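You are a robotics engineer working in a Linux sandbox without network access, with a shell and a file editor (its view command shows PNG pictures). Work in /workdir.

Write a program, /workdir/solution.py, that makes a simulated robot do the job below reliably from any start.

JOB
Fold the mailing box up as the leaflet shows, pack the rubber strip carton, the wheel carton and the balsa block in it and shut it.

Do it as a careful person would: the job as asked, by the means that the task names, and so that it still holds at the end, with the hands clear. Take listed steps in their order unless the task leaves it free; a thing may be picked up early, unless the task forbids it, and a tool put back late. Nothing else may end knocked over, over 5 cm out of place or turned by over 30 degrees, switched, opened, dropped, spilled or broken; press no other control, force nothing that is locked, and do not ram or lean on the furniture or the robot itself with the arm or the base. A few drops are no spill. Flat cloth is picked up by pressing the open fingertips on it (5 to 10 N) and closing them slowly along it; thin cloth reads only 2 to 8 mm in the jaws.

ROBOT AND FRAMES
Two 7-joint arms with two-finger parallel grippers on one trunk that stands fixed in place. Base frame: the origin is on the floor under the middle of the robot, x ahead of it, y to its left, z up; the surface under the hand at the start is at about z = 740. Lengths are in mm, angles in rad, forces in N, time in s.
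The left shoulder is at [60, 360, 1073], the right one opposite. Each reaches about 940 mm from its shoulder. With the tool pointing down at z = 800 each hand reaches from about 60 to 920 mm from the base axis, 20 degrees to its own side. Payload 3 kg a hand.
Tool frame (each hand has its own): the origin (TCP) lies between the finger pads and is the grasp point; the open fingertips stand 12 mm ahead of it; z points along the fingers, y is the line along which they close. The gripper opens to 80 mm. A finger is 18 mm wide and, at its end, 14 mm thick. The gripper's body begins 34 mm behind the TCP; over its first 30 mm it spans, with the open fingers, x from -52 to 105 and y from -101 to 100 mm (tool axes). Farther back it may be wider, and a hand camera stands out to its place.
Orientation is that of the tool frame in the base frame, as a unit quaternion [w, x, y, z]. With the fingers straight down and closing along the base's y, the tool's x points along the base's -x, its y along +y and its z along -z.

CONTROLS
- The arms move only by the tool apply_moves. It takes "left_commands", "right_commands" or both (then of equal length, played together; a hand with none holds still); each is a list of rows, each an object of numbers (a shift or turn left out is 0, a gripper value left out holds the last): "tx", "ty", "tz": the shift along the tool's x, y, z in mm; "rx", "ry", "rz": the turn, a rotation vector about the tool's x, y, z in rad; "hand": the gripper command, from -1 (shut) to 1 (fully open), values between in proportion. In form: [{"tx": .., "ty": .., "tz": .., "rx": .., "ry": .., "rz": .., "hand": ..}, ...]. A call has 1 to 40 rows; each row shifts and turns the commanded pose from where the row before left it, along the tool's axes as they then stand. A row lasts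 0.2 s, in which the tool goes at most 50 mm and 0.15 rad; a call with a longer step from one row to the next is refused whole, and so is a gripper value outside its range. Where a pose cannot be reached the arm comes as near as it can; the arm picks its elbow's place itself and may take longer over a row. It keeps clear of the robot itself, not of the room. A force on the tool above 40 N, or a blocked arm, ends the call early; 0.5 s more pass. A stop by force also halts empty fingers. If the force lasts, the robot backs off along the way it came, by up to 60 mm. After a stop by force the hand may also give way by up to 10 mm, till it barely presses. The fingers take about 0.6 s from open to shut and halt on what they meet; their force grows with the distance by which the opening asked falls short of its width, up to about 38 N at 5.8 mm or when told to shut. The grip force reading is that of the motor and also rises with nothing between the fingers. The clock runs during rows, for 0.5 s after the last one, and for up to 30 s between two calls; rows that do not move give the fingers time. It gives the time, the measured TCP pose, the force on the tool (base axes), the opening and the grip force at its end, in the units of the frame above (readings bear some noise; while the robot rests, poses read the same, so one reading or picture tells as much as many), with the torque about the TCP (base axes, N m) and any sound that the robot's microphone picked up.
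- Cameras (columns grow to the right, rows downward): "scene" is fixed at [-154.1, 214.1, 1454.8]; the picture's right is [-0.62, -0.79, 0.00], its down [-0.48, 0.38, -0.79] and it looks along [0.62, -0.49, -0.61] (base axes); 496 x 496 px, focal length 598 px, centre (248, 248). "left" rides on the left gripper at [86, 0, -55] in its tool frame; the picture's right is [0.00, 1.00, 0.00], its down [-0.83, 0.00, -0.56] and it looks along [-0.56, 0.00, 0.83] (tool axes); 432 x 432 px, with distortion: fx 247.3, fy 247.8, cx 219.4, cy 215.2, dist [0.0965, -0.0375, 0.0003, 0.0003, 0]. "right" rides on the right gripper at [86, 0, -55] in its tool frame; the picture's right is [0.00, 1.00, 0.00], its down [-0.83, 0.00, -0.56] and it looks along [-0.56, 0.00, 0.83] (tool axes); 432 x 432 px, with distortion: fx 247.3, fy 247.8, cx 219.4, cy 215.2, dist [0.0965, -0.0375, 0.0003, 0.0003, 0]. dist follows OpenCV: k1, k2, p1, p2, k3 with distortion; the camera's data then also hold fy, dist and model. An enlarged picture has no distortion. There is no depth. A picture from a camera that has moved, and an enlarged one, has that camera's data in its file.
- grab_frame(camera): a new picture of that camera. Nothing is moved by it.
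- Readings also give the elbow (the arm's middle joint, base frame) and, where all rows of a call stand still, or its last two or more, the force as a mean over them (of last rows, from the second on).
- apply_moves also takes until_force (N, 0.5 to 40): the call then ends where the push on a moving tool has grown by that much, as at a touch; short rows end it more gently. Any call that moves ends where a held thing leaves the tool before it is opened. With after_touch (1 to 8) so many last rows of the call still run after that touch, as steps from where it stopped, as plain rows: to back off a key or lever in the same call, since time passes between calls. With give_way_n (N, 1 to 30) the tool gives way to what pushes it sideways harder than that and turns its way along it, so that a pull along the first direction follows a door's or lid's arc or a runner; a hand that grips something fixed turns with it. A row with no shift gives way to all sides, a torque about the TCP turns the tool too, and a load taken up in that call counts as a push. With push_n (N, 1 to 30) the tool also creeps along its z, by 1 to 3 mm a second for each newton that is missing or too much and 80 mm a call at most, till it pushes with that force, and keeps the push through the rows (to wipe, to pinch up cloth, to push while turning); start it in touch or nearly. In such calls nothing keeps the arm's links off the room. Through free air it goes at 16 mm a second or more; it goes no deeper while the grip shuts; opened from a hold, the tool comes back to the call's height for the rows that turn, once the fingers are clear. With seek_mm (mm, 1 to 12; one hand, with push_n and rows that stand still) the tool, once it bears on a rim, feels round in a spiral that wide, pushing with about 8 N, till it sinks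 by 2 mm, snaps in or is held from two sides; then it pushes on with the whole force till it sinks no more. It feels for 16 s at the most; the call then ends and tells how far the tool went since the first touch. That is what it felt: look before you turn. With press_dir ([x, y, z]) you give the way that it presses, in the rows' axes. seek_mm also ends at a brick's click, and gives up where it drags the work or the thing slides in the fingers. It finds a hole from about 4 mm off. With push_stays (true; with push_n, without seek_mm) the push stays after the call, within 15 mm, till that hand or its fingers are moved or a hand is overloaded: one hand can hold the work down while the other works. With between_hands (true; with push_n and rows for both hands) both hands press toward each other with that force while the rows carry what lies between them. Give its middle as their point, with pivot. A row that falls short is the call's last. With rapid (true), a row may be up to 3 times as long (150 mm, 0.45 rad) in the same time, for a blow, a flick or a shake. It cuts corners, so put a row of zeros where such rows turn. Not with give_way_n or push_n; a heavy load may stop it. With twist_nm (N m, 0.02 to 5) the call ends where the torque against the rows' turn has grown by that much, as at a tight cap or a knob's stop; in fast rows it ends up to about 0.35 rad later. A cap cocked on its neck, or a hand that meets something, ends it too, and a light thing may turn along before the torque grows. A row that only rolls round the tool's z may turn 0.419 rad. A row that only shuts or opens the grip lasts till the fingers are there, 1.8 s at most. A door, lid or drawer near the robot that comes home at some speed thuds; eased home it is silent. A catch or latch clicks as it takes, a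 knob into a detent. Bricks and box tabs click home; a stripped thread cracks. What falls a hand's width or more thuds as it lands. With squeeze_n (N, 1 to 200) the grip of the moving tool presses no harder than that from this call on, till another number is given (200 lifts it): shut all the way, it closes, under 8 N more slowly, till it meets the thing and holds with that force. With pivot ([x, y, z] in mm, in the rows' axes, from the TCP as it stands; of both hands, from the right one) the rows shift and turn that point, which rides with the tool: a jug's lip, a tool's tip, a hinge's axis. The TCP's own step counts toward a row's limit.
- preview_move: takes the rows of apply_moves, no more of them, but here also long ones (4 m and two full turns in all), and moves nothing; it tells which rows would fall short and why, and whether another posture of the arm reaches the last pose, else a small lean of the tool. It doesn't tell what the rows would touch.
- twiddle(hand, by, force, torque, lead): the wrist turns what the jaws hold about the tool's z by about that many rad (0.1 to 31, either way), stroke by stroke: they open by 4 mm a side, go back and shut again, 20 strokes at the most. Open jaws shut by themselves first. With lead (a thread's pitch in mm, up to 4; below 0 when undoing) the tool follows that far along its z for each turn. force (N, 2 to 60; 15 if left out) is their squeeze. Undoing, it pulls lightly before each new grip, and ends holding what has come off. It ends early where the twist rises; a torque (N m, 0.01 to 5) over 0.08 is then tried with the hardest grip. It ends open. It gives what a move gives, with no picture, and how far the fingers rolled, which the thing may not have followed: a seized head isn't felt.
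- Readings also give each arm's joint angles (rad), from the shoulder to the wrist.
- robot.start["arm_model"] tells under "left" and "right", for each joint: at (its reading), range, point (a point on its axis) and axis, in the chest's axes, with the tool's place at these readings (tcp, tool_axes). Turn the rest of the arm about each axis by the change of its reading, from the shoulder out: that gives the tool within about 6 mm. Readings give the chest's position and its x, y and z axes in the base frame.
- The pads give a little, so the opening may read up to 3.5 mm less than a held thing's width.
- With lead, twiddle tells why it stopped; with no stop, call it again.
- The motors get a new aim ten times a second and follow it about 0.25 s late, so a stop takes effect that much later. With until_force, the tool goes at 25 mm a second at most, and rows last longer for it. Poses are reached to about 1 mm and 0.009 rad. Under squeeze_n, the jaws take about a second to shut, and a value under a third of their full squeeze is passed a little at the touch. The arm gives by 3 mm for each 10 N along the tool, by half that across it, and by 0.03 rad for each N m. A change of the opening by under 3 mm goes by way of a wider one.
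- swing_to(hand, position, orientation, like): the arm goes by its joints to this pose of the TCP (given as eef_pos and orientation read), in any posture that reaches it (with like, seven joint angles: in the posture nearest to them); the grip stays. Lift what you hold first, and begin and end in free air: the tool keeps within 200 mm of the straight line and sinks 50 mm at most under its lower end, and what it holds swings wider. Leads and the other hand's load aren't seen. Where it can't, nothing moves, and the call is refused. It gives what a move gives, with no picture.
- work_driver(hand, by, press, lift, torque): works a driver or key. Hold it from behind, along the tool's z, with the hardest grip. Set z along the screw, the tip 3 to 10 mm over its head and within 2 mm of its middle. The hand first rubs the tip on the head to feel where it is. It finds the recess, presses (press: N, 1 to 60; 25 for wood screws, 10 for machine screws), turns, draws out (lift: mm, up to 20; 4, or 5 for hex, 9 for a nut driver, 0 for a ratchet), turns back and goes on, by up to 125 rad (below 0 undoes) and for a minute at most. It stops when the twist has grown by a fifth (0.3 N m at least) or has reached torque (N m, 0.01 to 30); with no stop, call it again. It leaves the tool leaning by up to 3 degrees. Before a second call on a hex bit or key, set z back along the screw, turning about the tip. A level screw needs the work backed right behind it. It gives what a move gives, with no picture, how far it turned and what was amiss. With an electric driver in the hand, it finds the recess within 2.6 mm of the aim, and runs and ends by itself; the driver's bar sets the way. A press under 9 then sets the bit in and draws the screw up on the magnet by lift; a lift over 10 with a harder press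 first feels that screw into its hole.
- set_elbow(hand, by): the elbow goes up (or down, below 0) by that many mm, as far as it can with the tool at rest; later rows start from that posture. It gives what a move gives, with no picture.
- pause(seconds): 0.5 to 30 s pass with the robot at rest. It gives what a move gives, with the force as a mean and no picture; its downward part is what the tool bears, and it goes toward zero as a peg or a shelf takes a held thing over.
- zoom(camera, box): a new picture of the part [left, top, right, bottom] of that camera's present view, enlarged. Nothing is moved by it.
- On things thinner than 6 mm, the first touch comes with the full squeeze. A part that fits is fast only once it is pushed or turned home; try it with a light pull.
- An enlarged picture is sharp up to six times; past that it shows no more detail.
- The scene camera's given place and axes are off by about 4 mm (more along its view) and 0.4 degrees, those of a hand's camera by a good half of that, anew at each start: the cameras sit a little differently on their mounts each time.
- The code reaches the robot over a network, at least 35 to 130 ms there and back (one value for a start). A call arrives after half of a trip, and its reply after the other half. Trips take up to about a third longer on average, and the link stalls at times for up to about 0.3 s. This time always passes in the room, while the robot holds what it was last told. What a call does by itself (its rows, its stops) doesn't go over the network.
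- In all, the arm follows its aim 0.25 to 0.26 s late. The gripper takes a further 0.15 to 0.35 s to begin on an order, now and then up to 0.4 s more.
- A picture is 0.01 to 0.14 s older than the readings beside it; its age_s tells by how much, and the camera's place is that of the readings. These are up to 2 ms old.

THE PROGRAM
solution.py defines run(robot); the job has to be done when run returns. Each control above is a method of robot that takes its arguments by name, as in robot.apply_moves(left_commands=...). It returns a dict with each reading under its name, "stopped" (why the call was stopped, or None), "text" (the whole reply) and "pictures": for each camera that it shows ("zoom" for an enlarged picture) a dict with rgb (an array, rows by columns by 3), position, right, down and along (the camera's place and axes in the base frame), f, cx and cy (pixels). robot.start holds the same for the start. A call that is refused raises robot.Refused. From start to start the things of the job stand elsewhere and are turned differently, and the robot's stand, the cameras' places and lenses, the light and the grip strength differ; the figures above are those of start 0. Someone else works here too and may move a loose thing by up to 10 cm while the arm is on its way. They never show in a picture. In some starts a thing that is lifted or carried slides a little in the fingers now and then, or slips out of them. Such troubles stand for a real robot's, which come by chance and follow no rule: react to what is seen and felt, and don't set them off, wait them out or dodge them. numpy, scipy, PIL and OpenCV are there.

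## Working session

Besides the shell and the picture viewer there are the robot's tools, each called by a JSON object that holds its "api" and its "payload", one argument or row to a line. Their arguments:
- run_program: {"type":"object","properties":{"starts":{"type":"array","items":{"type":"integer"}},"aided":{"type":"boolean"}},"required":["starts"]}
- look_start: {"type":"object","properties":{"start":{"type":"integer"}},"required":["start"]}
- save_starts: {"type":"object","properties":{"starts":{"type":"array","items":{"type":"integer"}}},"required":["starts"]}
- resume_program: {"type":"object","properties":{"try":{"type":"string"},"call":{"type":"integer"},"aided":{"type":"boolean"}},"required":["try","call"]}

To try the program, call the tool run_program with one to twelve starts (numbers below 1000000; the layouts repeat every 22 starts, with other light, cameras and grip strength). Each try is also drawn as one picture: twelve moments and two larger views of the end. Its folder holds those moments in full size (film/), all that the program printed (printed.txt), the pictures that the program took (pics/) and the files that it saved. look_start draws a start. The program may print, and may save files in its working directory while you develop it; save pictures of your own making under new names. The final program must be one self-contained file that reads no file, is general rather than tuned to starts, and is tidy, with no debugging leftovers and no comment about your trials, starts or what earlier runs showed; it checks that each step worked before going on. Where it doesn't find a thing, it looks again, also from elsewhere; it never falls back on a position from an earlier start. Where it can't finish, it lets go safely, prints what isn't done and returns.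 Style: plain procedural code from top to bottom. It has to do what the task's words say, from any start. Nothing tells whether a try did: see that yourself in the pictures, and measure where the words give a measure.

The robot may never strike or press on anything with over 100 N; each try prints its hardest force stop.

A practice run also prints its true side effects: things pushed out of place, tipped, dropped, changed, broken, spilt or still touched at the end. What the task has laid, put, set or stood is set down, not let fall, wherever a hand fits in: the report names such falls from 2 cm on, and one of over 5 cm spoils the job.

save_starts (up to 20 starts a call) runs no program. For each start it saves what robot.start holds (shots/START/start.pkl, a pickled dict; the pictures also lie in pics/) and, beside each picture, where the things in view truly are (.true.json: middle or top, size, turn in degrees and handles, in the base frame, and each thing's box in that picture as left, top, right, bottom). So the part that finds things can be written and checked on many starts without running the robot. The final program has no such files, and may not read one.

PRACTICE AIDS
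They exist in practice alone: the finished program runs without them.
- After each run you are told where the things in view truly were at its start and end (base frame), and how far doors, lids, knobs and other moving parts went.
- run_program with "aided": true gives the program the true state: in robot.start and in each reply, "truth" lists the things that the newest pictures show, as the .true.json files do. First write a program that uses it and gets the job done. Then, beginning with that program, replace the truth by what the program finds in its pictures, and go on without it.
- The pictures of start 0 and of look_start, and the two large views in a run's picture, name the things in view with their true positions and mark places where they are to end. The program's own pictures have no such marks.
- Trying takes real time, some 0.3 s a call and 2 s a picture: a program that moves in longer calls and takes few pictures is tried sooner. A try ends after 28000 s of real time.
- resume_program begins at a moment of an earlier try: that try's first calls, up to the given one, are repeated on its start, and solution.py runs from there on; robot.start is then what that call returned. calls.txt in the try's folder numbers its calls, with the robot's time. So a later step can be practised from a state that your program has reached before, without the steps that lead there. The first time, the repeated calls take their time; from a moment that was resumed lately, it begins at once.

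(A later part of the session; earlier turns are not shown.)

```bash
cd /workdir/src; cat a_base.py b_arm.py c_model.py
```

```text
"""Fold the mailing box, pack the two cartons and the balsa block in it and shut it.

Lengths are in mm and angles in degrees unless said otherwise. A pose is (position, rotation matrix).
The box's frame stands on the table under the middle of the bottom panel, with y toward the lid.
A step that goes wrong raises RuntimeError; the hands then back off, look again and repeat it.
"""
import heapq

import cv2
import numpy as np
from scipy.optimize import least_squares
from scipy.spatial.transform import Rotation

TABLE = 740.0
TIP = 12.3                  # from the TCP to the fingertips
CARD = 3.0
HOVER = 130.0               # fingertip height between steps
UP = np.array([0.0, 0.0, 1.0])
SIDE = {"left": 1, "right": -1}
OTHER = {"left": "right", "right": "left"}

S = {}                      # the robot, its last readings and all that is known of the table


# ---------------------------------------------------------------- geometry

def vec(*values):
    return np.array(values, float)


def sin(degrees):
    return np.sin(np.radians(degrees))


def cos(degrees):
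    return np.cos(np.radians(degrees))


def heading(azimuth):
    return vec(cos(azimuth), sin(azimuth), 0)


def turn(axis, degrees):
    return Rotation.from_rotvec(np.radians(degrees) * np.asarray(axis, float)).as_matrix()


def tool(camera, lean=0, toward=0):
    """Fingers down, the camera on the side of one azimuth, the wrist leaning toward another."""
    return turn(heading(toward + 90), lean) @ turn(UP, camera - 180) @ np.diag([-1.0, 1, -1])


def frame(place=None):
    """The pose of a place (x, y, yaw) on the table; the box's if none is given."""
    x, y, yaw = S["box"] if place is None else place
    return vec(x, y, TABLE), turn(UP, yaw)


def to_base(points, place=None):
    origin, axes = frame(place)
    return np.asarray(points, float) @ axes.T + origin


def to_box(points, place=None):
    origin, axes = frame(place)
    return (np.asarray(points, float) - origin) @ axes


def tips_at(point, rotation, place=None):
    """The TCP pose that puts the middle of the fingertips at a point; both are given in the box's frame."""
    return to_base(vec(*point) - TIP * rotation[:, 2], place), frame(place)[1] @ rotation


def raised(pose, by):
    return pose[0] + by * UP, pose[1]


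def half_width(rotation, direction):
    """How far the shut fingertips reach from their middle in a direction."""
    return 9 * abs(rotation[:, 0] @ direction) + 13.3 * abs(rotation[:, 1] @ direction)


def rotation_vector(matrix):
    return Rotation.from_matrix(matrix).as_rotvec()


# ---------------------------------------------------------------- the arms' shape

LINKS = [(0, 0, 0), (0, 0, -1), (0, 316, 1), (82.5, 0, 1), (-82.5, 384, -1), (0, 0, 1), (88, 0, 1)]
JOINT_SIGN = vec(1, 1, 1, -1, 1, -1, 1)
JOINT_LOW = vec(-2.86, -1.72, -2.86, 0.1, -2.86, -0.57, -3.64)
JOINT_HIGH = vec(2.86, 1.72, 2.86, 3.03, 2.86, 3.12, 2.07)
JOINT_SEED = vec(-1.33, 0.47, 1.51, 2.56, -0.77, 0.7, -0.77)
# Balls that fill an arm: link, centre in that link's frame, radius. The last two are the fingers.
BALLS = np.array(
    [(2, 0, 0, -60, 58), (2, 0, 0, -110, 60), (2, 82, 60, 0, 56), (2, 82, 20, 0, 56),
     (3, 0, 0, 20, 56), (3, 0, 0, 60, 56), (3, -82, 100, 0, 58), (3, -82, 60, 0, 56),
     (4, 0, 30, 0, 52), (4, 0, 80, 0, 50), (4, 0, 0, -220, 56), (4, 0, 45, -180, 45),
     (4, 0, 75, -135, 34), (4, 0, 85, -90, 33), (4, 0, 90, -50, 34), (4, 0, -10, 0, 52),
     (5, 88, 36, 0, 46), (5, 88, 0, 0, 46), (5, 88, -20, 0, 45), (5, 44, 0, 0, 48), (6, 0, 0, 75, 46)]
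    + [(7, 0, y, z, 25) for y in (-81, -49, -16, 16, 49, 81) for z in (-59, -80)]
    + [(7, -38, 0, -60, 19), (7, -38, 0, -76, 19), (7, 86, 0, -58, 22), (7, 60, 0, -72, 14), (7, 38, 0, -85, 14),
       (7, 0, 0, -22, 22), (7, 0, 0, 0, 16)], float)
BALL_LINK = BALLS[:, 0].astype(int)


def link_frames(hand, joints):
    """The frames of the seven links and of the tool. The left arm is the right one's mirror image."""
    at = np.eye(4)
    at[:3, 3] = 60, -360, 1073
    frames = []
    for (a, d, twist), angle in zip(LINKS, joints * JOINT_SIGN + [0, 0, 0, 0, 0, np.pi, 0]):
        flat, c, s = 1.0 - abs(twist), np.cos(angle), np.sin(angle)
        at = at @ np.array([[c, -s, 0, a], [s * flat, c * flat, -twist, -d * twist],
                            [s * twist, c * twist, flat, d * flat], [0, 0, 0, 1]])
        frames.append(at)
    frames = np.array(frames + [at @ np.array([[-1, 0, 0, 0], [0, -1, 0, 0], [0, 0, 1, 207.0], [0, 0, 0, 1]])])
    if hand == "left":
        frames[:, 1, :] *= -1
        frames[7, :3, 1] *= -1
    return frames


def balls_of(hand, joints):
    frames = link_frames(hand, joints)[BALL_LINK]
    return np.einsum("nij,nj->ni", frames[:, :3, :3], BALLS[:, 1:4]) + frames[:, :3, 3]


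def arm_gap(one, other):
    """The least gap between two arms; either may be a stack of postures."""
    apart = np.linalg.norm(one[..., :, None, :] - other[..., None, :, :], axis=-1)
    return (apart - BALLS[:, 4, None] - BALLS[:, 4]).min()


def swivel_of(hand, frames):
    """How far the elbow is swung outward from upright."""
    shoulder, elbow, wrist = frames[[0, 3, 5], :3, 3]
    along = (wrist - shoulder) / np.linalg.norm(wrist - shoulder)
    out = vec(-along[1], along[0], 0) / np.hypot(along[0], along[1])
    return np.degrees(np.arctan2((elbow - shoulder) @ out * SIDE[hand], (elbow - shoulder) @ np.cross(along, out)))


def joints_for(hand, pose, joints, swivel=None):
    """Damped inverse kinematics from a nearby posture. Gives the joints and whether they reach the pose."""
    for _ in range(60):
        frames = link_frames(hand, joints)
        shift, spin = (pose[0] - frames[7, :3, 3]) / 1000, rotation_vector(pose[1] @ frames[7, :3, :3].T)
        far, askew = np.linalg.norm(shift), np.linalg.norm(spin)
        swing = 0 if swivel is None else np.radians(swivel - swivel_of(hand, frames))
        if far < 0.0004 and askew < 0.002 and abs(swing) < 0.02:
            break
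        axes = frames[:7, :3, 2] * JOINT_SIGN[:, None] * -SIDE[hand]
        jacobian = np.r_[np.cross(axes, frames[7, :3, 3] - frames[:7, :3, 3]).T / 1000, axes.T]
        inverse = jacobian.T @ np.linalg.inv(jacobian @ jacobian.T + 1e-4 * np.eye(6))
        change = inverse @ np.r_[shift, spin] / max(1, far / 0.05, askew / 0.2)
        if swivel is not None:
            along, upper = frames[5, :3, 3] - frames[0, :3, 3], frames[3, :3, 3] - frames[0, :3, 3]
            way = np.cross(along / np.linalg.norm(along), upper) * -SIDE[hand]
            slope = np.r_[np.cross(axes[:3], upper) @ way / (way @ way), 0, 0, 0, 0]
            free = slope - inverse @ jacobian @ slope
            change += free * np.clip(swing, -0.15, 0.15) / max(slope @ free, 0.02)
        joints = np.clip(joints + change, JOINT_LOW, JOINT_HIGH)
    return joints, far < 0.002 and askew < 0.01


def posture_for(hand, pose, swivel):
    """Joints for a pose with the elbow up, found without a nearby posture."""
    joints = JOINT_SEED.copy()
    frames = link_frames(hand, joints)
    wanted, has = pose[0] - frames[0, :3, 3], frames[7, :3, 3] - frames[0, :3, 3]
    joints[0] -= SIDE[hand] * (np.arctan2(wanted[1], wanted[0]) - np.arctan2(has[1], has[0]))
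    x = link_frames(hand, joints)[7, :3, :3].T @ pose[1][:, 0]
    middle = (JOINT_LOW[6] + JOINT_HIGH[6]) / 2
    joints[6] = (joints[6] - SIDE[hand] * np.arctan2(x[1], x[0]) - middle + np.pi) % (2 * np.pi) - np.pi + middle
    joints, reached = joints_for(hand, pose, np.clip(joints, JOINT_LOW, JOINT_HIGH), swivel)
    if not reached and abs(joints[6] - middle) > JOINT_HIGH[6] - middle - 0.02:
        joints[6] = 2 * middle - joints[6]
        joints, reached = joints_for(hand, pose, joints, swivel)
    return joints, reached


# ---------------------------------------------------------------- the box and the things

# Each panel of the flat blank: its parent, a point of its crease, the azimuth from the crease outward, its outline.
PANELS = {
    "bottom": (None, (0, 0), 0, [(-96.5, -79), (96.5, -79), (96.5, 79), (-96.5, 79)]),
    "front wall": ("bottom", (0, -79), -90, [(-98, -79), (-98, -124.5), (98, -124.5), (98, -79)]),
    "wall top": ("front wall", (0, -124.5), -90, [(-94, -124.5), (-94, -130.7), (94, -130.7), (94, -124.5)]),
    "inner wall": ("wall top", (0, -130.7), -90, [(-94, -130.7), (-91, -174.6), (91, -174.6), (94, -130.7)]),
    "back wall": ("bottom", (0, 79), 90, [(-96.5, 79), (-96.5, 124), (96.5, 124), (96.5, 79)]),
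    "lid": ("back wall", (0, 124), 90, [(-92, 124), (-92, 272), (92, 272), (92, 124)]),
    "flap": ("lid", (0, 272), 90, [(-88, 272), (-76, 310), (76, 310), (88, 272)]),
}
SIDES = {-1: "left side", 1: "right side"}
WINGS = {-1: "left wing", 1: "right wing"}
EARS = {(-1, -1): "left front ear", (1, -1): "right front ear", (-1, 1): "left back ear", (1, 1): "right back ear"}
for sx in (-1, 1):
    PANELS[SIDES[sx]] = ("bottom", (96.5 * sx, 0), 90 - 90 * sx,
                         [(x * sx, y) for x, y in ((96.5, -75.6), (141.5, -75.6), (141.5, 75.6), (96.5, 75.6))])
    PANELS[WINGS[sx]] = ("lid", (92 * sx, 0), 90 - 90 * sx,
                         [(x * sx, y) for x, y in ((92, 130.5), (106, 136.5), (118, 149), (129, 171), (129, 251.5), (92, 266))])
    for sy, end in ((-1, 135), (1, 128)):
        PANELS[EARS[sx, sy]] = (SIDES[sx], (0, 75.6 * sy), 90 * sy,
                                [(x * sx, y * sy) for x, y in ((99.7, 75.6), (99.7, end), (130, end), (140, end - 20), (140, 75.6))])
# For the panels that come to stand with a cut edge uppermost: at which corner of the outline that edge begins.
TOP_EDGE = {"flap": 1, **dict.fromkeys(SIDES.values(), 1), **dict.fromkeys(WINGS.values(), 3), **dict.fromkeys(EARS.values(), 3)}

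# Each thing to pack: its size and its place in the box.
THINGS = {
    "rubber strip carton": ((70, 45, 28), (-38, 26)),
    "wheel carton": ((55, 45, 26), (40, 26)),
    "balsa block": ((75, 35, 25), (4, -34)),
}


def panel_frames(angles):
    """For each panel, the rotation and shift that take it from the flat blank to where it is folded."""
    frames = {"bottom": (np.eye(3), np.zeros(3))}
    for name, (parent, crease, outward, _) in PANELS.items():
        if parent:
            rotation, shift = frames[parent]
            fold, pivot = turn(heading(outward - 90), angles[name]), vec(*crease, CARD / 2)
            frames[name] = rotation @ fold, rotation @ (pivot - fold @ pivot) + shift
    return frames


def lies_flat(name):
    return name is None or abs(S["angles"][name]) < 3 and lies_flat(PANELS[name][0])


def inside(outline, points):
    """Which points lie within a convex outline."""
    corners = np.array(outline, float)
    edges, rays = np.roll(corners, -1, 0) - corners, points[..., None, :2] - corners
    crossed = edges[:, 0] * rays[..., 1] - edges[:, 1] * rays[..., 0]
    return (crossed >= 0).all(-1) | (crossed <= 0).all(-1)
```

```bash
cd /workdir/src; cat d_plan.py e_move.py
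```

```text
# ---------------------------------------------------------------- planning

CELL = 4.0                  # the maps of the table: cell size, first corner, cells along x and y
MAP_CORNER = vec(60, -900)
MAP_SHAPE = (290, 450)
PARK = {hand: (vec(440, 600 * side, 1120), tool(90 * side)) for hand, side in SIDE.items()}


def map_at(grid, points):
    cells = np.round((points[..., :2] - MAP_CORNER) / CELL).astype(int)
    return grid[np.clip(cells[..., 0], 0, MAP_SHAPE[0] - 1), np.clip(cells[..., 1], 0, MAP_SHAPE[1] - 1)]


def block_gap(points, centre, axes, half):
    return np.linalg.norm(np.maximum(abs((points - centre) @ axes) - half, 0), axis=-1)


def room_gap(balls, spare=()):
    """The least gap of an arm's postures to all around it, apart from the panels and things in spare."""
    radius = BALLS[:, 4]
    gaps = [(balls[..., :-2, 2] - radius[:-2] - TABLE).min()]
    for height, away in S["clutter"]:
        gaps.append((np.hypot(map_at(away, balls), np.maximum(balls[..., 2] - TABLE - height, 0)) - radius).min())
    for side in SIDE.values():
        gaps.append((block_gap(balls, vec(60, 360 * side, 900), np.eye(3), vec(85, 85, 230)) - radius)[..., 4:].min())
    for name, place in S["things"].items():
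        if name not in spare:
            gaps.append((block_gap(balls, *frame(place), THINGS[name][0] / vec(2, 2, 1)) - radius).min())
    if S["box"] is not None:
        in_box = to_box(balls)
        for name, (rotation, shift) in panel_frames(S["angles"]).items():
            if name not in spare and not lies_flat(name):
                low, high = np.min(PANELS[name][3], 0), np.max(PANELS[name][3], 0)
                middle = rotation @ vec(*(low + high) / 2, CARD / 2) + shift
                gap = block_gap(in_box, middle, rotation, vec(*(high - low) / 2, CARD / 2)) - radius
                gaps.append(gap[..., :-2].min())
                gaps[-1] += 12 * (gaps[-1] > 0)             # the box is known closely, so it needs less room
        if S["packed"] and "bottom" not in spare:
            gaps.append((block_gap(in_box, np.zeros(3), np.eye(3), vec(80, 55, 31)) - radius)[..., :-2].min())
    return min(gaps)


def postures(hand, option):
    """The ways in which an arm goes through an option's poses: each with its merit, first joints and balls."""
    ways = []
    if option.get("hand", hand) != hand:
        return ways
    if max(np.linalg.norm(p - 207 * r[:, 2] - vec(60, 360 * SIDE[hand], 1073)) for p, r in option["poses"]) > 810:
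        return ways
    for swivel in (15, 35, 55, 75):
        joints, reached = posture_for(hand, option["poses"][0], swivel)
        path = [joints]
        for pose in option["poses"][1:]:
            if reached:
                joints, reached = joints_for(hand, pose, joints)
                path.append(joints)
        path = np.array(path)
        margin = min((path - JOINT_LOW).min(), (JOINT_HIGH - path).min(), (path[:, 3].min() - 0.6) / 2)
        if reached and margin > 0.04:
            balls = np.array([balls_of(hand, joints) for joints in path])
            room = room_gap(balls, option.get("spare", ()))
            if room > 2:
                merit = 100 * min(margin, 0.3) + 2 * min(room, 14) - 0.05 * abs(swivel - 40) - option.get("cost", 0)
                ways.append((merit, path[0], balls))
    return ways


def choose(works, holds=None):
    """The best option for a working hand and for the other one, which is parked if it has nothing to hold; or None."""
    best = None
    for hand, other in OTHER.items():
        working = [(way, option) for option in works for way in postures(hand, option)]
        others = [{"poses": [PARK[other]]}] if holds is None else holds
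        holding = [(way, option) for option in others for way in postures(other, option)] if working else []
        for work_way, work in working:
            for hold_way, hold in holding:
                merit = work_way[0] + hold_way[0]
                if best is None or merit + 35 > best[0]:
                    gap = arm_gap(work_way[2][:, None], hold_way[2])
                    if gap > 10 and (best is None or merit + min(gap, 35) > best[0]):
                        best = (merit + min(gap, 35), dict(work, hand=hand, joints=work_way[1]),
                                dict(hold, hand=other, joints=hold_way[1]))
    return best and best[1:]


def swing_path(hand, start, end):
    """The balls along a swing by the joints, or None where it is unsafe or the robot would refuse it."""
    path = np.array([balls_of(hand, joints) for joints in np.linspace(start, end, int(abs(end - start).max() / 0.06) + 2)])
    tcp = path[:, -1]
    line = tcp[-1] - tcp[0]
    share = np.clip((tcp - tcp[0]) @ line / max(line @ line, 1), 0, 1)
    if np.linalg.norm(tcp - tcp[0] - share[:, None] * line, axis=1).max() > 185:
        return None
    lowest = min(tcp[0, 2], tcp[-1, 2])
    if tcp[:, 2].min() < max(lowest - 40, min(lowest - 5, TABLE + 100)):
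        return None
    return path if room_gap(path) > min(20, room_gap(path[[0, -1]]) - 3) else None


def route(goals, barred):
    """The shortest list of swings that brings the hands to their goals with the arms clear of each other."""
    stops = {}
    for hand in SIDE:
        here = (pose_of(hand), joints_of(hand))
        stops[hand] = [here, goals.get(hand, here)]
        for pose, joints in stops[hand][:2]:
            high = raised(pose, max(TABLE + 340 - pose[0][2], 60))
            for via in (high, ((high[0] + PARK[hand][0]) / 2, high[1]), (PARK[hand][0], high[1])):
                joints, reached = joints_for(hand, via, joints, 40)
                if reached:
                    stops[hand].append((via, joints))
        stops[hand].append((PARK[hand], posture_for(hand, PARK[hand], 35)[0]))
    balls = {hand: [balls_of(hand, joints) for _, joints in stops[hand]] for hand in SIDE}
    first = tuple(int(hand not in goals) for hand in SIDE)
    paths, done, queue = {}, set(), [(0, first, first, [])]
    while queue:
        cost, state, before, swings = heapq.heappop(queue)
        if state in done:
            continue
        if swings:
            hand = swings[-1][0]
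            k = list(SIDE).index(hand)
            leg = (hand, before[k], state[k])
            if leg not in paths:
                paths[leg] = swing_path(hand, stops[hand][before[k]][1], stops[hand][state[k]][1])
            path, still = paths[leg], balls[OTHER[hand]][state[1 - k]]
            ends = [balls[hand][before[k]], balls[hand][state[k]]]
            if path is None or arm_gap(path, still) < max(8, min(35, arm_gap(np.array(ends), still) - 3)):
                continue
        if state == (1, 1):
            return swings
        done.add(state)
        for k, hand in enumerate(SIDE):
            for n, (pose, joints) in enumerate(stops[hand]):
                if n != state[k] and (hand, *np.round(pose[0] / 10)) not in barred:
                    after = (n, state[1]) if k == 0 else (state[0], n)
                    length = 1 + abs(joints - stops[hand][state[k]][1]).max()
                    heapq.heappush(queue, (cost + length + 1e-6 * len(queue), after, state, swings + [(hand, pose, joints)]))
    raise RuntimeError("no safe way for the arms")


# ---------------------------------------------------------------- moving

def call(control, **arguments):
    reply = getattr(S["robot"], control)(**arguments)
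    S["readings"].update(reply)
    S["clicks"] += sum(line.count("click") for line in reply["text"].split("\n") if "heard" in line)
    return reply


def pose_of(hand):
    w, x, y, z = S["readings"][hand + "_orientation"]
    return vec(*S["readings"][hand + "_eef_pos"]), Rotation.from_quat([x, y, z, w]).as_matrix()


def joints_of(hand):
    return vec(*S["readings"][hand + "_joint angles"])


def width_of(hand):
    return S["readings"][hand + "_grip_width"]


def tips_of(hand):
    position, rotation = pose_of(hand)
    return to_box(position + TIP * rotation[:, 2])


def force_on(hand):
    return vec(*S["readings"][hand + "_ft_force"]) @ frame()[1]


def move(hand, poses, step=45.0, grip=None, rest=0, **options):
    """Takes a hand straight through poses, in rows of at most step. Tells whether it ended at a touch."""
    position, rotation = S["aim"][hand]
    joints, still = joints_of(hand), balls_of(OTHER[hand], joints_of(OTHER[hand]))
    least = min(4, arm_gap(balls_of(hand, joints), still) - 2)
    rows = []
    for pose in poses:
        shift, spin = pose[0] - position, rotation_vector(rotation.T @ pose[1])
        count = int(max(np.linalg.norm(shift) / step, np.linalg.norm(spin) / 0.14)) + 1
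        for _ in range(count):
            rows.append(dict(zip(("tx", "ty", "tz", "rx", "ry", "rz"), np.r_[shift @ rotation, spin] / count)))
            position, rotation = position + shift / count, rotation @ Rotation.from_rotvec(spin / count).as_matrix()
            joints = joints_for(hand, (position, rotation), joints)[0]
            if arm_gap(balls_of(hand, joints), still) < least:
                raise RuntimeError("the arms would touch")
    rows = [{key: float(value) for key, value in row.items()} for row in rows] + [{"tx": 0.0} for _ in range(rest)]
    if grip is not None:
        rows[0]["hand"] = grip / 40 - 1
    for first in range(0, len(rows), 40):
        reply = call("apply_moves", **{hand + "_commands": rows[first:first + 40]}, **options)
        if reply["stopped"] or "out of reach" in reply["text"]:
            S["aim"][hand] = pose_of(hand)
            if "until_force" in options and reply["stopped"] and "limit" not in reply["stopped"]:
                return True
            if reply["stopped"] or np.linalg.norm(pose_of(hand)[0] - position) > 4:
                S["aim"][OTHER[hand]] = pose_of(OTHER[hand]) if reply["stopped"] else S["aim"][OTHER[hand]]
                raise RuntimeError(f"the {hand} hand did not get through: {reply['stopped'] or 'out of reach'}")
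            return False
    S["aim"][hand] = position, rotation
    return False


def set_grip(hand, width, **options):
    call("apply_moves", **{hand + "_commands": [{"hand": width / 40 - 1}]}, **options)


def lift(hand, height=HOVER):
    """Straight up till the fingertips are at least this high."""
    by = TABLE + height + TIP - S["aim"][hand][0][2]
    if by > 1:
        move(hand, [raised(S["aim"][hand], min(by, 12)), raised(S["aim"][hand], by)])


def go(options):
    """Swings the hands of chosen options to their first poses."""
    if options is None:
        raise RuntimeError("no posture of the arms reaches there")
    barred = set()
    while True:
        goals = {option["hand"]: (option["poses"][0], option["joints"]) for option in options
                 if abs(option["joints"] - joints_of(option["hand"])).max() > 0.06
                 or np.linalg.norm(option["poses"][0][0] - S["aim"][option["hand"]][0]) > 10}
        if not goals:
            return
        for hand, pose, joints in route(goals, barred):
            x, y, z, w = Rotation.from_matrix(pose[1]).as_quat().tolist()
            try:
                reply = call("swing_to", hand=hand, position=pose[0].tolist(), orientation=[w, x, y, z], like=joints.tolist())
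            except S["robot"].Refused:
                barred.add((hand, *np.round(pose[0] / 10)))
                break
            S["aim"][hand] = pose_of(hand) if reply["stopped"] else pose
            if reply["stopped"]:
                raise RuntimeError(f"the {hand} arm was stopped: {reply['stopped']}")
        else:
            return



def bear_down(hand, force):
    """Lowers a hand that is in touch till it presses with a force, which then stays."""
    for _ in range(5):
        lack = force - force_on(hand)[2]
        if abs(lack) < 3:
            return
        move(hand, [raised(S["aim"][hand], -np.clip(lack / 3.2, -5, 5))], step=1.6)
    raise RuntimeError("nothing firm to press on")


def back_off():
    """Sets down or lets go what the hands hold and lifts them clear, the one that presses last."""
    for hand in sorted(SIDE, key=lambda hand: S["readings"][hand + "_ft_force"][2]):
        if S["readings"][hand + "_grasp_force"] > 8 and width_of(hand) > 1.5:
            if width_of(hand) > 20:
                move(hand, [raised(S["aim"][hand], TABLE + TIP + 3 - S["aim"][hand][0][2])], until_force=4)
            set_grip(hand, min(width_of(hand) + 14, 80))
        lift(hand)
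```

```bash
cd /workdir/src; cat f_see.py g_find.py h_things.py i_look.py
```

```text
# ---------------------------------------------------------------- pictures

def prepare(picture, hand, joints):
    """Adds what the searches need: colours relative to the table's wood, and the arms that may hide things."""
    rgb = cv2.GaussianBlur(picture["rgb"].astype(np.float32), (0, 0), 0.6)
    red, green, blue = np.moveaxis(np.log(rgb + 8), 2, 0)
    if (rgb[..., 1] > 250).mean() > 0.4:        # over-exposed: only blue still tells wood from card
        green = np.where((rgb[..., 1] > 248) & (rgb[..., 2] < 246), blue + 0.3, green)
    red = np.where(rgb[..., 0] > 248, np.maximum(red, green + 0.62 * (green - blue)), red)
    colours = np.dstack([red - blue, green - (red + blue) / 2, green])      # warmth, greenness, brightness
    woody = colours[(colours[..., 0] > 0.25) & (colours[..., 0] < 0.8) & (abs(colours[..., 1] - 0.05) < 0.1)]
    wood = vec(0.5, 0.06, 5.1)
    if len(woody) > 2000:
        paleness = woody[:, 1] + 0.1 * woody[:, 2]      # the floor is darker and redder than the table
        wood = np.median(woody[paleness > np.percentile(paleness, 55)], 0)
    arms = [np.c_[balls_of(arm, joints[arm]), BALLS[:, 4] + 6][BALL_LINK < (6 if arm == hand else 8)] for arm in SIDE]
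    return dict(picture, hand=hand, rgb=rgb, colours=(colours - wood).astype(np.float32), arms=np.vstack(arms),
                axes=np.column_stack([picture["right"], picture["down"], picture["along"]]))


def take_picture(hand):
    return prepare(call("grab_frame", camera=hand)["pictures"][hand], hand, {arm: joints_of(arm) for arm in SIDE})


def project(picture, points, mount=None):
    """Pixels of points in the base frame, allowing for how the camera sits on its mount."""
    mount = S["mounts"][picture["hand"]] if mount is None else mount
    rays = ((points - picture["position"]) @ picture["axes"] - mount[:3]) @ Rotation.from_rotvec(mount[3:], degrees=True).as_matrix()
    x, y = np.clip(np.moveaxis(rays[..., :2] / np.maximum(rays[..., 2:], 1), -1, 0), -1.2, 1.2)
    k1, k2, p1, p2, k3 = picture["dist"]
    r2 = x * x + y * y
    grown = 1 + r2 * (k1 + r2 * (k2 + r2 * k3))
    return np.stack([picture["cx"] + picture["f"] * (x * grown + 2 * p1 * x * y + p2 * (r2 + 2 * x * x)),
                     picture["cy"] + picture["fy"] * (y * grown + p1 * (r2 + 2 * y * y) + 2 * p2 * x * y)], -1)


def in_view(picture, points):
    """Which points the picture shows above its own fingers and past the arms."""
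    pixels = project(picture, points)
    shown = (pixels.min(-1) > 3) & (pixels[..., 0] < picture["rgb"].shape[1] - 4) & (pixels[..., 1] < picture["cy"] + 0.23 * picture["fy"])
    rays = points - picture["position"]
    length = np.linalg.norm(rays, axis=-1)
    for ball in picture["arms"]:
        centre = ball[:3] - picture["position"]
        along = rays @ centre / length
        shown &= (centre @ centre - along ** 2 > ball[3] ** 2) | (along < 0) | (along > length + ball[3])
    return shown


def sample(image, pixels):
    pixels = pixels.astype(np.float32)
    return cv2.remap(image, pixels[..., 0], pixels[..., 1], cv2.INTER_LINEAR, borderMode=cv2.BORDER_REPLICATE)


def grid_points(corner, shape, cell, height):
    x, y = np.meshgrid(corner[0] + cell * np.arange(shape[0]), corner[1] + cell * np.arange(shape[1]), indexing="ij")
    return np.dstack([x, y, np.full(shape, TABLE + height)])


def from_above(picture, points):
    """The picture's colours at a grid of points, and which of them it shows."""
    return sample(picture["colours"], project(picture, points)), in_view(picture, points)


def is_card(colours):
    return (colours[..., 0] < -0.22) & (colours[..., 0] > -0.75) & (abs(colours[..., 1] + 0.06) < 0.09) & (colours[..., 2] > -0.35)


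def is_wood(colours):
    return (abs(colours[..., 0]) < 0.17) & (abs(colours[..., 1]) < 0.04) & (abs(colours[..., 2] + 0.15) < 0.45)


def is_floor(colours):
    return colours @ [-0.1, 1, 0.04] < -0.02


def to_cells(points):
    """Map cells of points, as OpenCV draws them."""
    return np.round((points[..., 1::-1] - MAP_CORNER[::-1]) / CELL).astype(np.int32)


def draw_box(place):
    """The map cells under the box as it is folded now."""
    drawn = np.zeros(MAP_SHAPE, np.uint8)
    for name, (rotation, shift) in panel_frames(S["angles"]).items():
        corners = np.c_[PANELS[name][3], np.zeros(len(PANELS[name][3]))] @ rotation.T + shift
        cv2.fillPoly(drawn, [to_cells(to_base(corners, place))], 1)
    return drawn


def grown(mask, by):
    size = 2 * int(abs(by) / CELL) + 1
    return (cv2.dilate if by > 0 else cv2.erode)(mask.astype(np.uint8), cv2.getStructuringElement(cv2.MORPH_ELLIPSE, (size, size)))


# ---------------------------------------------------------------- finding the box

def search_box(pictures):
    """The place at which the box's outline best matches the card seen from above."""
    points = grid_points(MAP_CORNER, MAP_SHAPE, CELL, CARD)
    votes, views = np.zeros(MAP_SHAPE), np.zeros(MAP_SHAPE)
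    for picture in pictures:
        colours, shown = from_above(picture, points)
        votes += shown * (2.0 * is_card(colours) - 1)
        views += shown
    card = (votes / np.maximum(views, 1)).astype(np.float32)
    middle, best = MAP_CORNER + 100 * CELL, (-np.inf, None)
    for yaw in range(-180, 180, 4):
        drawn = draw_box((*middle, yaw))[:201, :201]
        ring = grown(drawn, 24) - grown(drawn, 4)
        match = cv2.filter2D(card, -1, (drawn / drawn.sum() - ring / ring.sum()).astype(np.float32), borderType=cv2.BORDER_CONSTANT)
        if match.max() > best[0]:
            best = match.max(), vec(*(MAP_CORNER + CELL * vec(*np.unravel_index(match.argmax(), MAP_SHAPE))), yaw)
    return best[1]


def along_edge(start, end, spacing=7.0):
    count = int(np.linalg.norm(end - start) / spacing)
    return start + (np.arange(count)[:, None] + 1) / (count + 1) * (end - start)


def top_edge(name, angles):
    """Points along the cut edge that is uppermost when a panel stands, and the direction of that edge."""
    start, end = (vec(*corner, CARD / 2) for corner in PANELS[name][3][TOP_EDGE[name]:][:2])
    rotation, shift = panel_frames(angles)[name]
    return along_edge(start, end, np.linalg.norm(end - start) / 14) @ rotation.T + shift, rotation @ (end - start)


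def box_edges():
    """Points on the box's sharp edges, each with the edge's direction and the way out of the card.

    A flat panel shows as a bright rim against the table. A standing one shows its cut edge as a dark line,
    which has no way out.
    """
    rows = []
    flat = [name for name in PANELS if lies_flat(name)]
    for name in flat:
        corners = np.c_[PANELS[name][3], np.full(len(PANELS[name][3]), CARD)]
        for start, end in zip(corners, np.roll(corners, -1, 0)):
            out = np.cross(end - start, UP) / np.linalg.norm(end - start)
            out *= np.sign(out @ (start - corners.mean(0)))
            for point in along_edge(start, end):
                beside = [other for other in PANELS if inside(PANELS[other][3], point + 5 * out)]
                if not beside or all(other in EARS.values() and other not in flat and PANELS[other][0] != name for other in beside):
                    rows.append([point - 0.6 * out, end - start, out])
    for name in TOP_EDGE:
        if 60 < S["angles"][name] < 120:
            points, direction = top_edge(name, S["angles"])
            rows += [[point, direction, np.zeros(3)] for point in points]
    if S["angles"]["inner wall"] > 60:
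        rows += [[point, heading(0), heading(-90)] for point in along_edge(vec(-85, -80.5, 47.5), vec(85, -80.5, 47.5), 5)]
    return np.array(rows)


def unhidden(picture, points):
    """Which points of the box's frame no standing panel or arm hides."""
    shown = in_view(picture, to_base(points))
    for name, (rotation, shift) in panel_frames(S["angles"]).items():
        if not lies_flat(name):
            eye, flat = (to_box(picture["position"]) - shift) @ rotation - CARD / 2 * UP, (points - shift) @ rotation - CARD / 2 * UP
            share = eye[2] / (eye[2] - flat[:, 2] + 1e-9)
            shown &= ~((share > 0) & (share < 0.97) & inside(PANELS[name][3], eye + share[:, None] * (flat - eye)))
    return shown


def across_edge(picture, points, directions):
    """The pixels of edge points and the picture's direction across the edge at each."""
    pixels = project(picture, points)
    along = project(picture, points + directions / np.linalg.norm(directions, axis=-1, keepdims=True)) - pixels
    return pixels, along[:, ::-1] * [1, -1] / (np.linalg.norm(along, axis=1, keepdims=True) + 1e-9)


def dark_line(picture, pixels, across, offsets):
    """How much darker than both its neighbours the picture is at offsets across an edge."""
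    spread = max(2.5, 0.02 * picture["f"] * 180 / (picture["position"][2] - TABLE))
    left, middle, right = (sample(picture["colours"][..., 2], pixels[:, None] + (offsets + aside)[:, None] * across[:, None])
                           for aside in (-spread, 0, spread))
    return 0.7 * np.minimum(left, right) + 0.3 * np.maximum(left, right) - middle


def match_edges(picture, edges, reach):
    """Looks across each edge for where it truly is. Gives the points found, their pixels and directions across."""
    edges = edges[unhidden(picture, edges[:, 0]) & unhidden(picture, edges[:, 0] + 5 * edges[:, 2])]
    if len(edges) == 0:
        return np.zeros((0, 3)), np.zeros((0, 2)), np.zeros((0, 2)), 0
    points = to_base(edges[:, 0])
    pixels, across = across_edge(picture, points, edges[:, 1] @ frame()[1].T)
    outward = ((project(picture, to_base(edges[:, 0] + edges[:, 2])) - pixels) * across).sum(1)
    across *= np.where(outward < 0, -1, 1)[:, None]
    offsets = np.arange(-reach, reach + 0.1, 0.25)
    within, beyond = (sample(picture["rgb"][..., 2], pixels[:, None] + (offsets + aside)[:, None] * across[:, None]) for aside in (-1, 1))
    rim = (within - beyond) / (within.max(1, keepdims=True) + 10)
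    strength = np.where(edges[:, 2].any(1)[:, None], rim, dark_line(picture, pixels, across, offsets) / 2)
    found = strength.max(1) > 0.04
    best = offsets[(strength * (1 - 0.3 * (offsets / reach) ** 2)).argmax(1)]
    return edges[found, 0], (pixels + best[:, None] * across)[found], across[found], len(edges)


def fit_box(pictures, calibrate=False):
    """Fits the box's place to the edges in pictures, and with calibrate the cameras' mounts too.

    Tells whether enough of the edges were found where they should be.
    """
    edges, before = box_edges(), S["box"].copy()
    slack = np.tile([2.5, 2.5, 2.5, 0.25, 0.25, 0.25], 2)

    def misses(values):
        mounts = dict(zip(SIDE, values[3:].reshape(2, 6))) if calibrate else S["mounts"]
        return np.concatenate([((project(picture, to_base(points, values[:3]), mounts[picture["hand"]]) - pixels) * across).sum(1)
                               for picture, (points, pixels, across, _) in zip(pictures, matches)])

    def weighted(values):
        return np.r_[misses(values) * weights, (values[:3] - before) / [10, 10, 4], values[3:] / slack[:len(values) - 3] * 2]

    values = np.r_[S["box"], S["mounts"]["left"], S["mounts"]["right"]] if calibrate else S["box"].copy()
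    for reach in (12, 8, 5, 3, 2):
        matches = [match_edges(picture, edges, reach) for picture in pictures]
        for _ in range(2):
            weights = 1 / np.sqrt(1 + (misses(values) / (0.35 * reach)) ** 2)
            values = least_squares(weighted, values, method="lm").x
        S["box"] = values[:3]
        if calibrate:
            S["mounts"] = dict(zip(SIDE, values[3:].reshape(2, 6)))
    close = (abs(misses(values)) < 1.3).sum()
    S["fit"] = close, sum(match[3] for match in matches)
    if close >= max(20, 0.5 * sum(match[3] for match in matches)):
        return True
    S["box"] = before
    return False


def standing_angle(picture, name):
    """The angle at which a panel's cut edge shows best, or 0 if the panel does not stand."""
    angles, scores = np.arange(45, 125, 1.0), []
    for angle in angles:
        points, direction = top_edge(name, dict(S["angles"], **{name: angle}))
        pixels, across = across_edge(picture, to_base(points), frame()[1] @ direction)
        darkness = dark_line(picture, pixels, across, np.zeros(1))[:, 0][in_view(picture, to_base(points))]
        scores.append(np.clip(darkness, -0.1, 0.6).mean() if len(darkness) >= 5 else -0.1)
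    scores = np.convolve(scores, [0.25, 0.5, 0.25], "same")
    S["score"] = scores.max()
    return angles[scores.argmax()] if scores.max() > 0.1 else 0.0



# ---------------------------------------------------------------- finding the things and the free table

def shares_of(pictures, points, tests):
    """For each colour test, its mean over the pictures that show a grid point. Nearer pictures count more."""
    sums, total = np.zeros((len(tests), *points.shape[:2])), np.zeros(points.shape[:2])
    for picture in pictures:
        colours, shown = from_above(picture, points)
        weight = shown * (500 / np.linalg.norm(points - picture["position"], axis=-1)) ** 4
        sums += [weight * test(colours) for test in tests]
        total += weight
    return (sums / np.maximum(total, 1e-9)).astype(np.float32)


def own_colour(name, colours):
    """How much each colour is like a carton's printed band, or like balsa."""
    warmth, greenness, brightness = np.moveaxis(colours, -1, 0)
    tint = greenness - 0.15 * warmth            # zero for the table, for white card and for any blend of them
    if name == "balsa block":
        return np.clip((brightness - greenness - warmth / 2) / 0.18, 0, 1) * (warmth > -0.29) * (greenness > -0.035) * (tint < 0.08)
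    return np.clip(tint / (0.1 if name == "rubber strip carton" else -0.1) - 0.2, 0, 1) * (warmth > -0.55)


def search_thing(name, pictures, middle, reach, cell):
    """The place (x, y, yaw) at which a thing's top face shows best, or None if nothing looks like it."""
    length, width, height = THINGS[name][0]
    corner = middle[:2] - reach
    points = grid_points(corner, [int(2 * reach / cell)] * 2, cell, height)
    own, card, wood = shares_of(pictures, points, [lambda colours: own_colour(name, colours), is_card, is_wood])
    if name != "balsa block":                   # a wide patch of the colour belongs to something else
        own *= 1 - grown(grown(own > 0.5, -32 * CELL / cell), 44 * CELL / cell)
    ground = np.maximum(wood, card * map_at(grown(draw_box(S["box"]), 20), points))
    offsets = np.dstack(np.meshgrid(*[cell * np.arange(-int(56 / cell), int(56 / cell) + 1)] * 2, indexing="ij"))
    best = 0, None
    for yaw in np.arange(0, 180 if name == "balsa block" else 360, 2 * cell):
        x, y = np.moveaxis(offsets @ turn(UP, yaw)[:2, :2], -1, 0)
        past_end, past_side = abs(x) - length / 2, abs(y) - width / 2
        face = np.clip(0.5 - np.maximum(past_end, past_side) / cell, 0, 1)
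        ends, sides = ((one > 1) & (one < 10) & (other < 0) for one, other in ((past_end, past_side), (past_side, past_end)))
        if name == "balsa block":
            around, parts = np.maximum(ground - own, 0), [(own, face), (own, face)]
        else:
            band, margin = (face * np.clip(0.5 + (sign * y - width / 4) / cell, 0, 1) for sign in (1, -1))
            around, parts = np.maximum(ground, 0.6 * own), [(own, band), (card, margin), (np.maximum(card, own), face)]
        parts += [(np.sqrt(around), strip & (axis * sign > 0)) for strip, axis in ((ends, x), (sides, y)) for sign in (1, -1)]
        match = np.prod([cv2.filter2D(image, -1, (part / part.sum()).astype(np.float32), borderType=cv2.BORDER_CONSTANT)
                         for image, part in parts], 0)
        if match.max() > best[0]:
            best = match.max(), vec(*corner + cell * vec(*np.unravel_index(match.argmax(), match.shape)), yaw)
    S["score"] = best[0]
    return best[1] if best[0] > 0.13 else None


def draw_thing(name, place):
    drawn = np.zeros(MAP_SHAPE, np.uint8)
    corners = vec((1, 1, 0), (1, -1, 0), (-1, -1, 0), (-1, 1, 0)) * THINGS[name][0] / 2
    return cv2.fillPoly(drawn, [to_cells(to_base(corners, place))], 1)


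def distance_from(mask):
    return CELL * cv2.distanceTransform(1 - mask.astype(np.uint8), cv2.DIST_L2, 5)


def map_table(pictures):
    """Maps where the table is bare, where other things lie on it and where the tall leaflets stand."""
    points = grid_points(MAP_CORNER, MAP_SHAPE, CELL, 0)
    wood, card, floor, seen = shares_of(pictures, points, [is_wood, is_card, is_floor, lambda colours: 1])
    ours = grown(draw_box(S["box"]), 8)
    for name, place in S["things"].items():
        ours |= grown(draw_thing(name, place), 16)
    tabletop = np.where(ours, 0, wood * (1 - floor) - floor)
    best = -np.inf, None
    for azimuth in range(-60, 61):                  # the front edge is the line that best parts table from floor
        ahead = np.clip(points @ heading(azimuth) / CELL, 0, 200).astype(int)
        step = np.correlate(np.bincount(ahead.ravel(), tabletop.ravel()), [-1] * 5 + [1] * 5)[25:120]
        if step.max() > best[0]:
            best = step.max(), ahead >= step.argmax() + 30
    behind_edge = grown(best[1], -8) > 0
    bare = grown(grown((wood > 0.25) | (ours > 0), 8), -8) > 0
    tall = grown(grown(grown((card > 0.5) & (ours == 0), 12), -56), 52) & ~bare
    tall |= grown(tall, 200) & (seen < 0.5)
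    strewn = grown(grown(~bare & behind_edge, -8), 8)
    S["table"] = distance_from(1 - grown(grown(bare & best[1] & (grown(floor * (1 - ours) > 0.6, -4) == 0), -24), 24))
    S["clutter"] = [(42, distance_from(strewn)), (110, distance_from(grown(strewn, -64))), (275, distance_from(tall))]


# ---------------------------------------------------------------- looking

BASE = (0, 0, 0)            # the place whose frame has the base's axes


def view_option(point, camera, height, place=None, **more):
    """The pose in which a hand's camera looks down from a height above a point."""
    rotation = tool(camera, 21, camera + 180)
    return dict(more, poses=[tips_at(vec(*point, height) - rotation @ vec(86, 0, -55 - TIP), rotation, place)])


def look_from(point, height, place=None, cameras=(90, -90, 0, 180), **more):
    """A picture from above a point, or from as near to it as an arm comes."""
    for aside in (0, 70, 140):
        chosen = choose([view_option(point + aside * heading(azimuth)[:2], camera, height, place, **more)
                         for camera in cameras for azimuth in (range(0, 360, 60) if aside else [0])])
        if chosen:
            break
    go(chosen)
    return take_picture(chosen[0]["hand"])


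def look_over_table(ahead):
    """Two pictures from high up that together show the table."""
    go(choose([view_option((ahead, 230), 90, 560, BASE, hand="left")], [view_option((ahead, -270), -90, 560, BASE, hand="right")]))
    return [take_picture(hand) for hand in SIDE]


def find_thing(name, pictures):
    """Finds a thing in the pictures, or else in new ones from other places, which join them."""
    for point in ((450, -450), (700, -250), (700, 50), (450, -100), (450, 300), None):
        place = search_thing(name, pictures, vec(640, -120), 600, CELL)
        if place is not None:
            S["things"][name] = place
            return
        if point is None:
            raise RuntimeError(f"the {name} is not to be seen")
        pictures.append(look_from(point, 440, BASE))


def survey():
    """Finds the flat blank and the things, calibrates the hand cameras on the blank and maps the table."""
    for hand in SIDE:
        lift(hand, 340)
    pictures = look_over_table(560 - 50 * (S["failures"] % 3))
    S["box"] = search_box(pictures)
    pictures += [look_from(vec(0, 90), 440, cameras=[90], hand="left"), look_from(vec(0, 210), 440, cameras=[0, 180], hand="left"),
                 look_from(vec(0, -70), 440, cameras=[-90], hand="right"), look_from(vec(0, -230), 440, cameras=[0, 180], hand="right")]
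    S["box"] = search_box(pictures[2:])
    if not fit_box(pictures[2:], calibrate=True):
        S["box"] = None
        raise RuntimeError("the box is not to be seen")
    for name in THINGS:
        find_thing(name, pictures)
    pictures.append(look_from(np.mean(list(S["things"].values()), 0)[:2], 500, BASE))
    for name in THINGS:
        find_thing(name, pictures)
    map_table(pictures)


def find_box():
    """Finds the box again from above, and the things that lie around it."""
    pictures = [look_from(vec(0, 30), 440)]
    if not fit_box(pictures):
        before = S["box"]
        pictures.append(look_from(vec(0, 130), 520))
        S["box"] = search_box(pictures)
        if np.linalg.norm((S["box"] - before) * [1, 1, 3]) > 220 or not fit_box(pictures):
            S["box"] = before
            raise RuntimeError("the box is not to be seen")
    for name, place in S["things"].items():
        seen = search_thing(name, pictures, place, 170, CELL)
        S["things"][name] = place if seen is None else seen


def glance(options):
    """Checks the box's place from where the hands hover."""
    pictures = [take_picture(option["hand"]) for option in options if "rotation" in option]
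    if not fit_box(pictures):
        raise RuntimeError("the box is not where it was")
    return pictures
```

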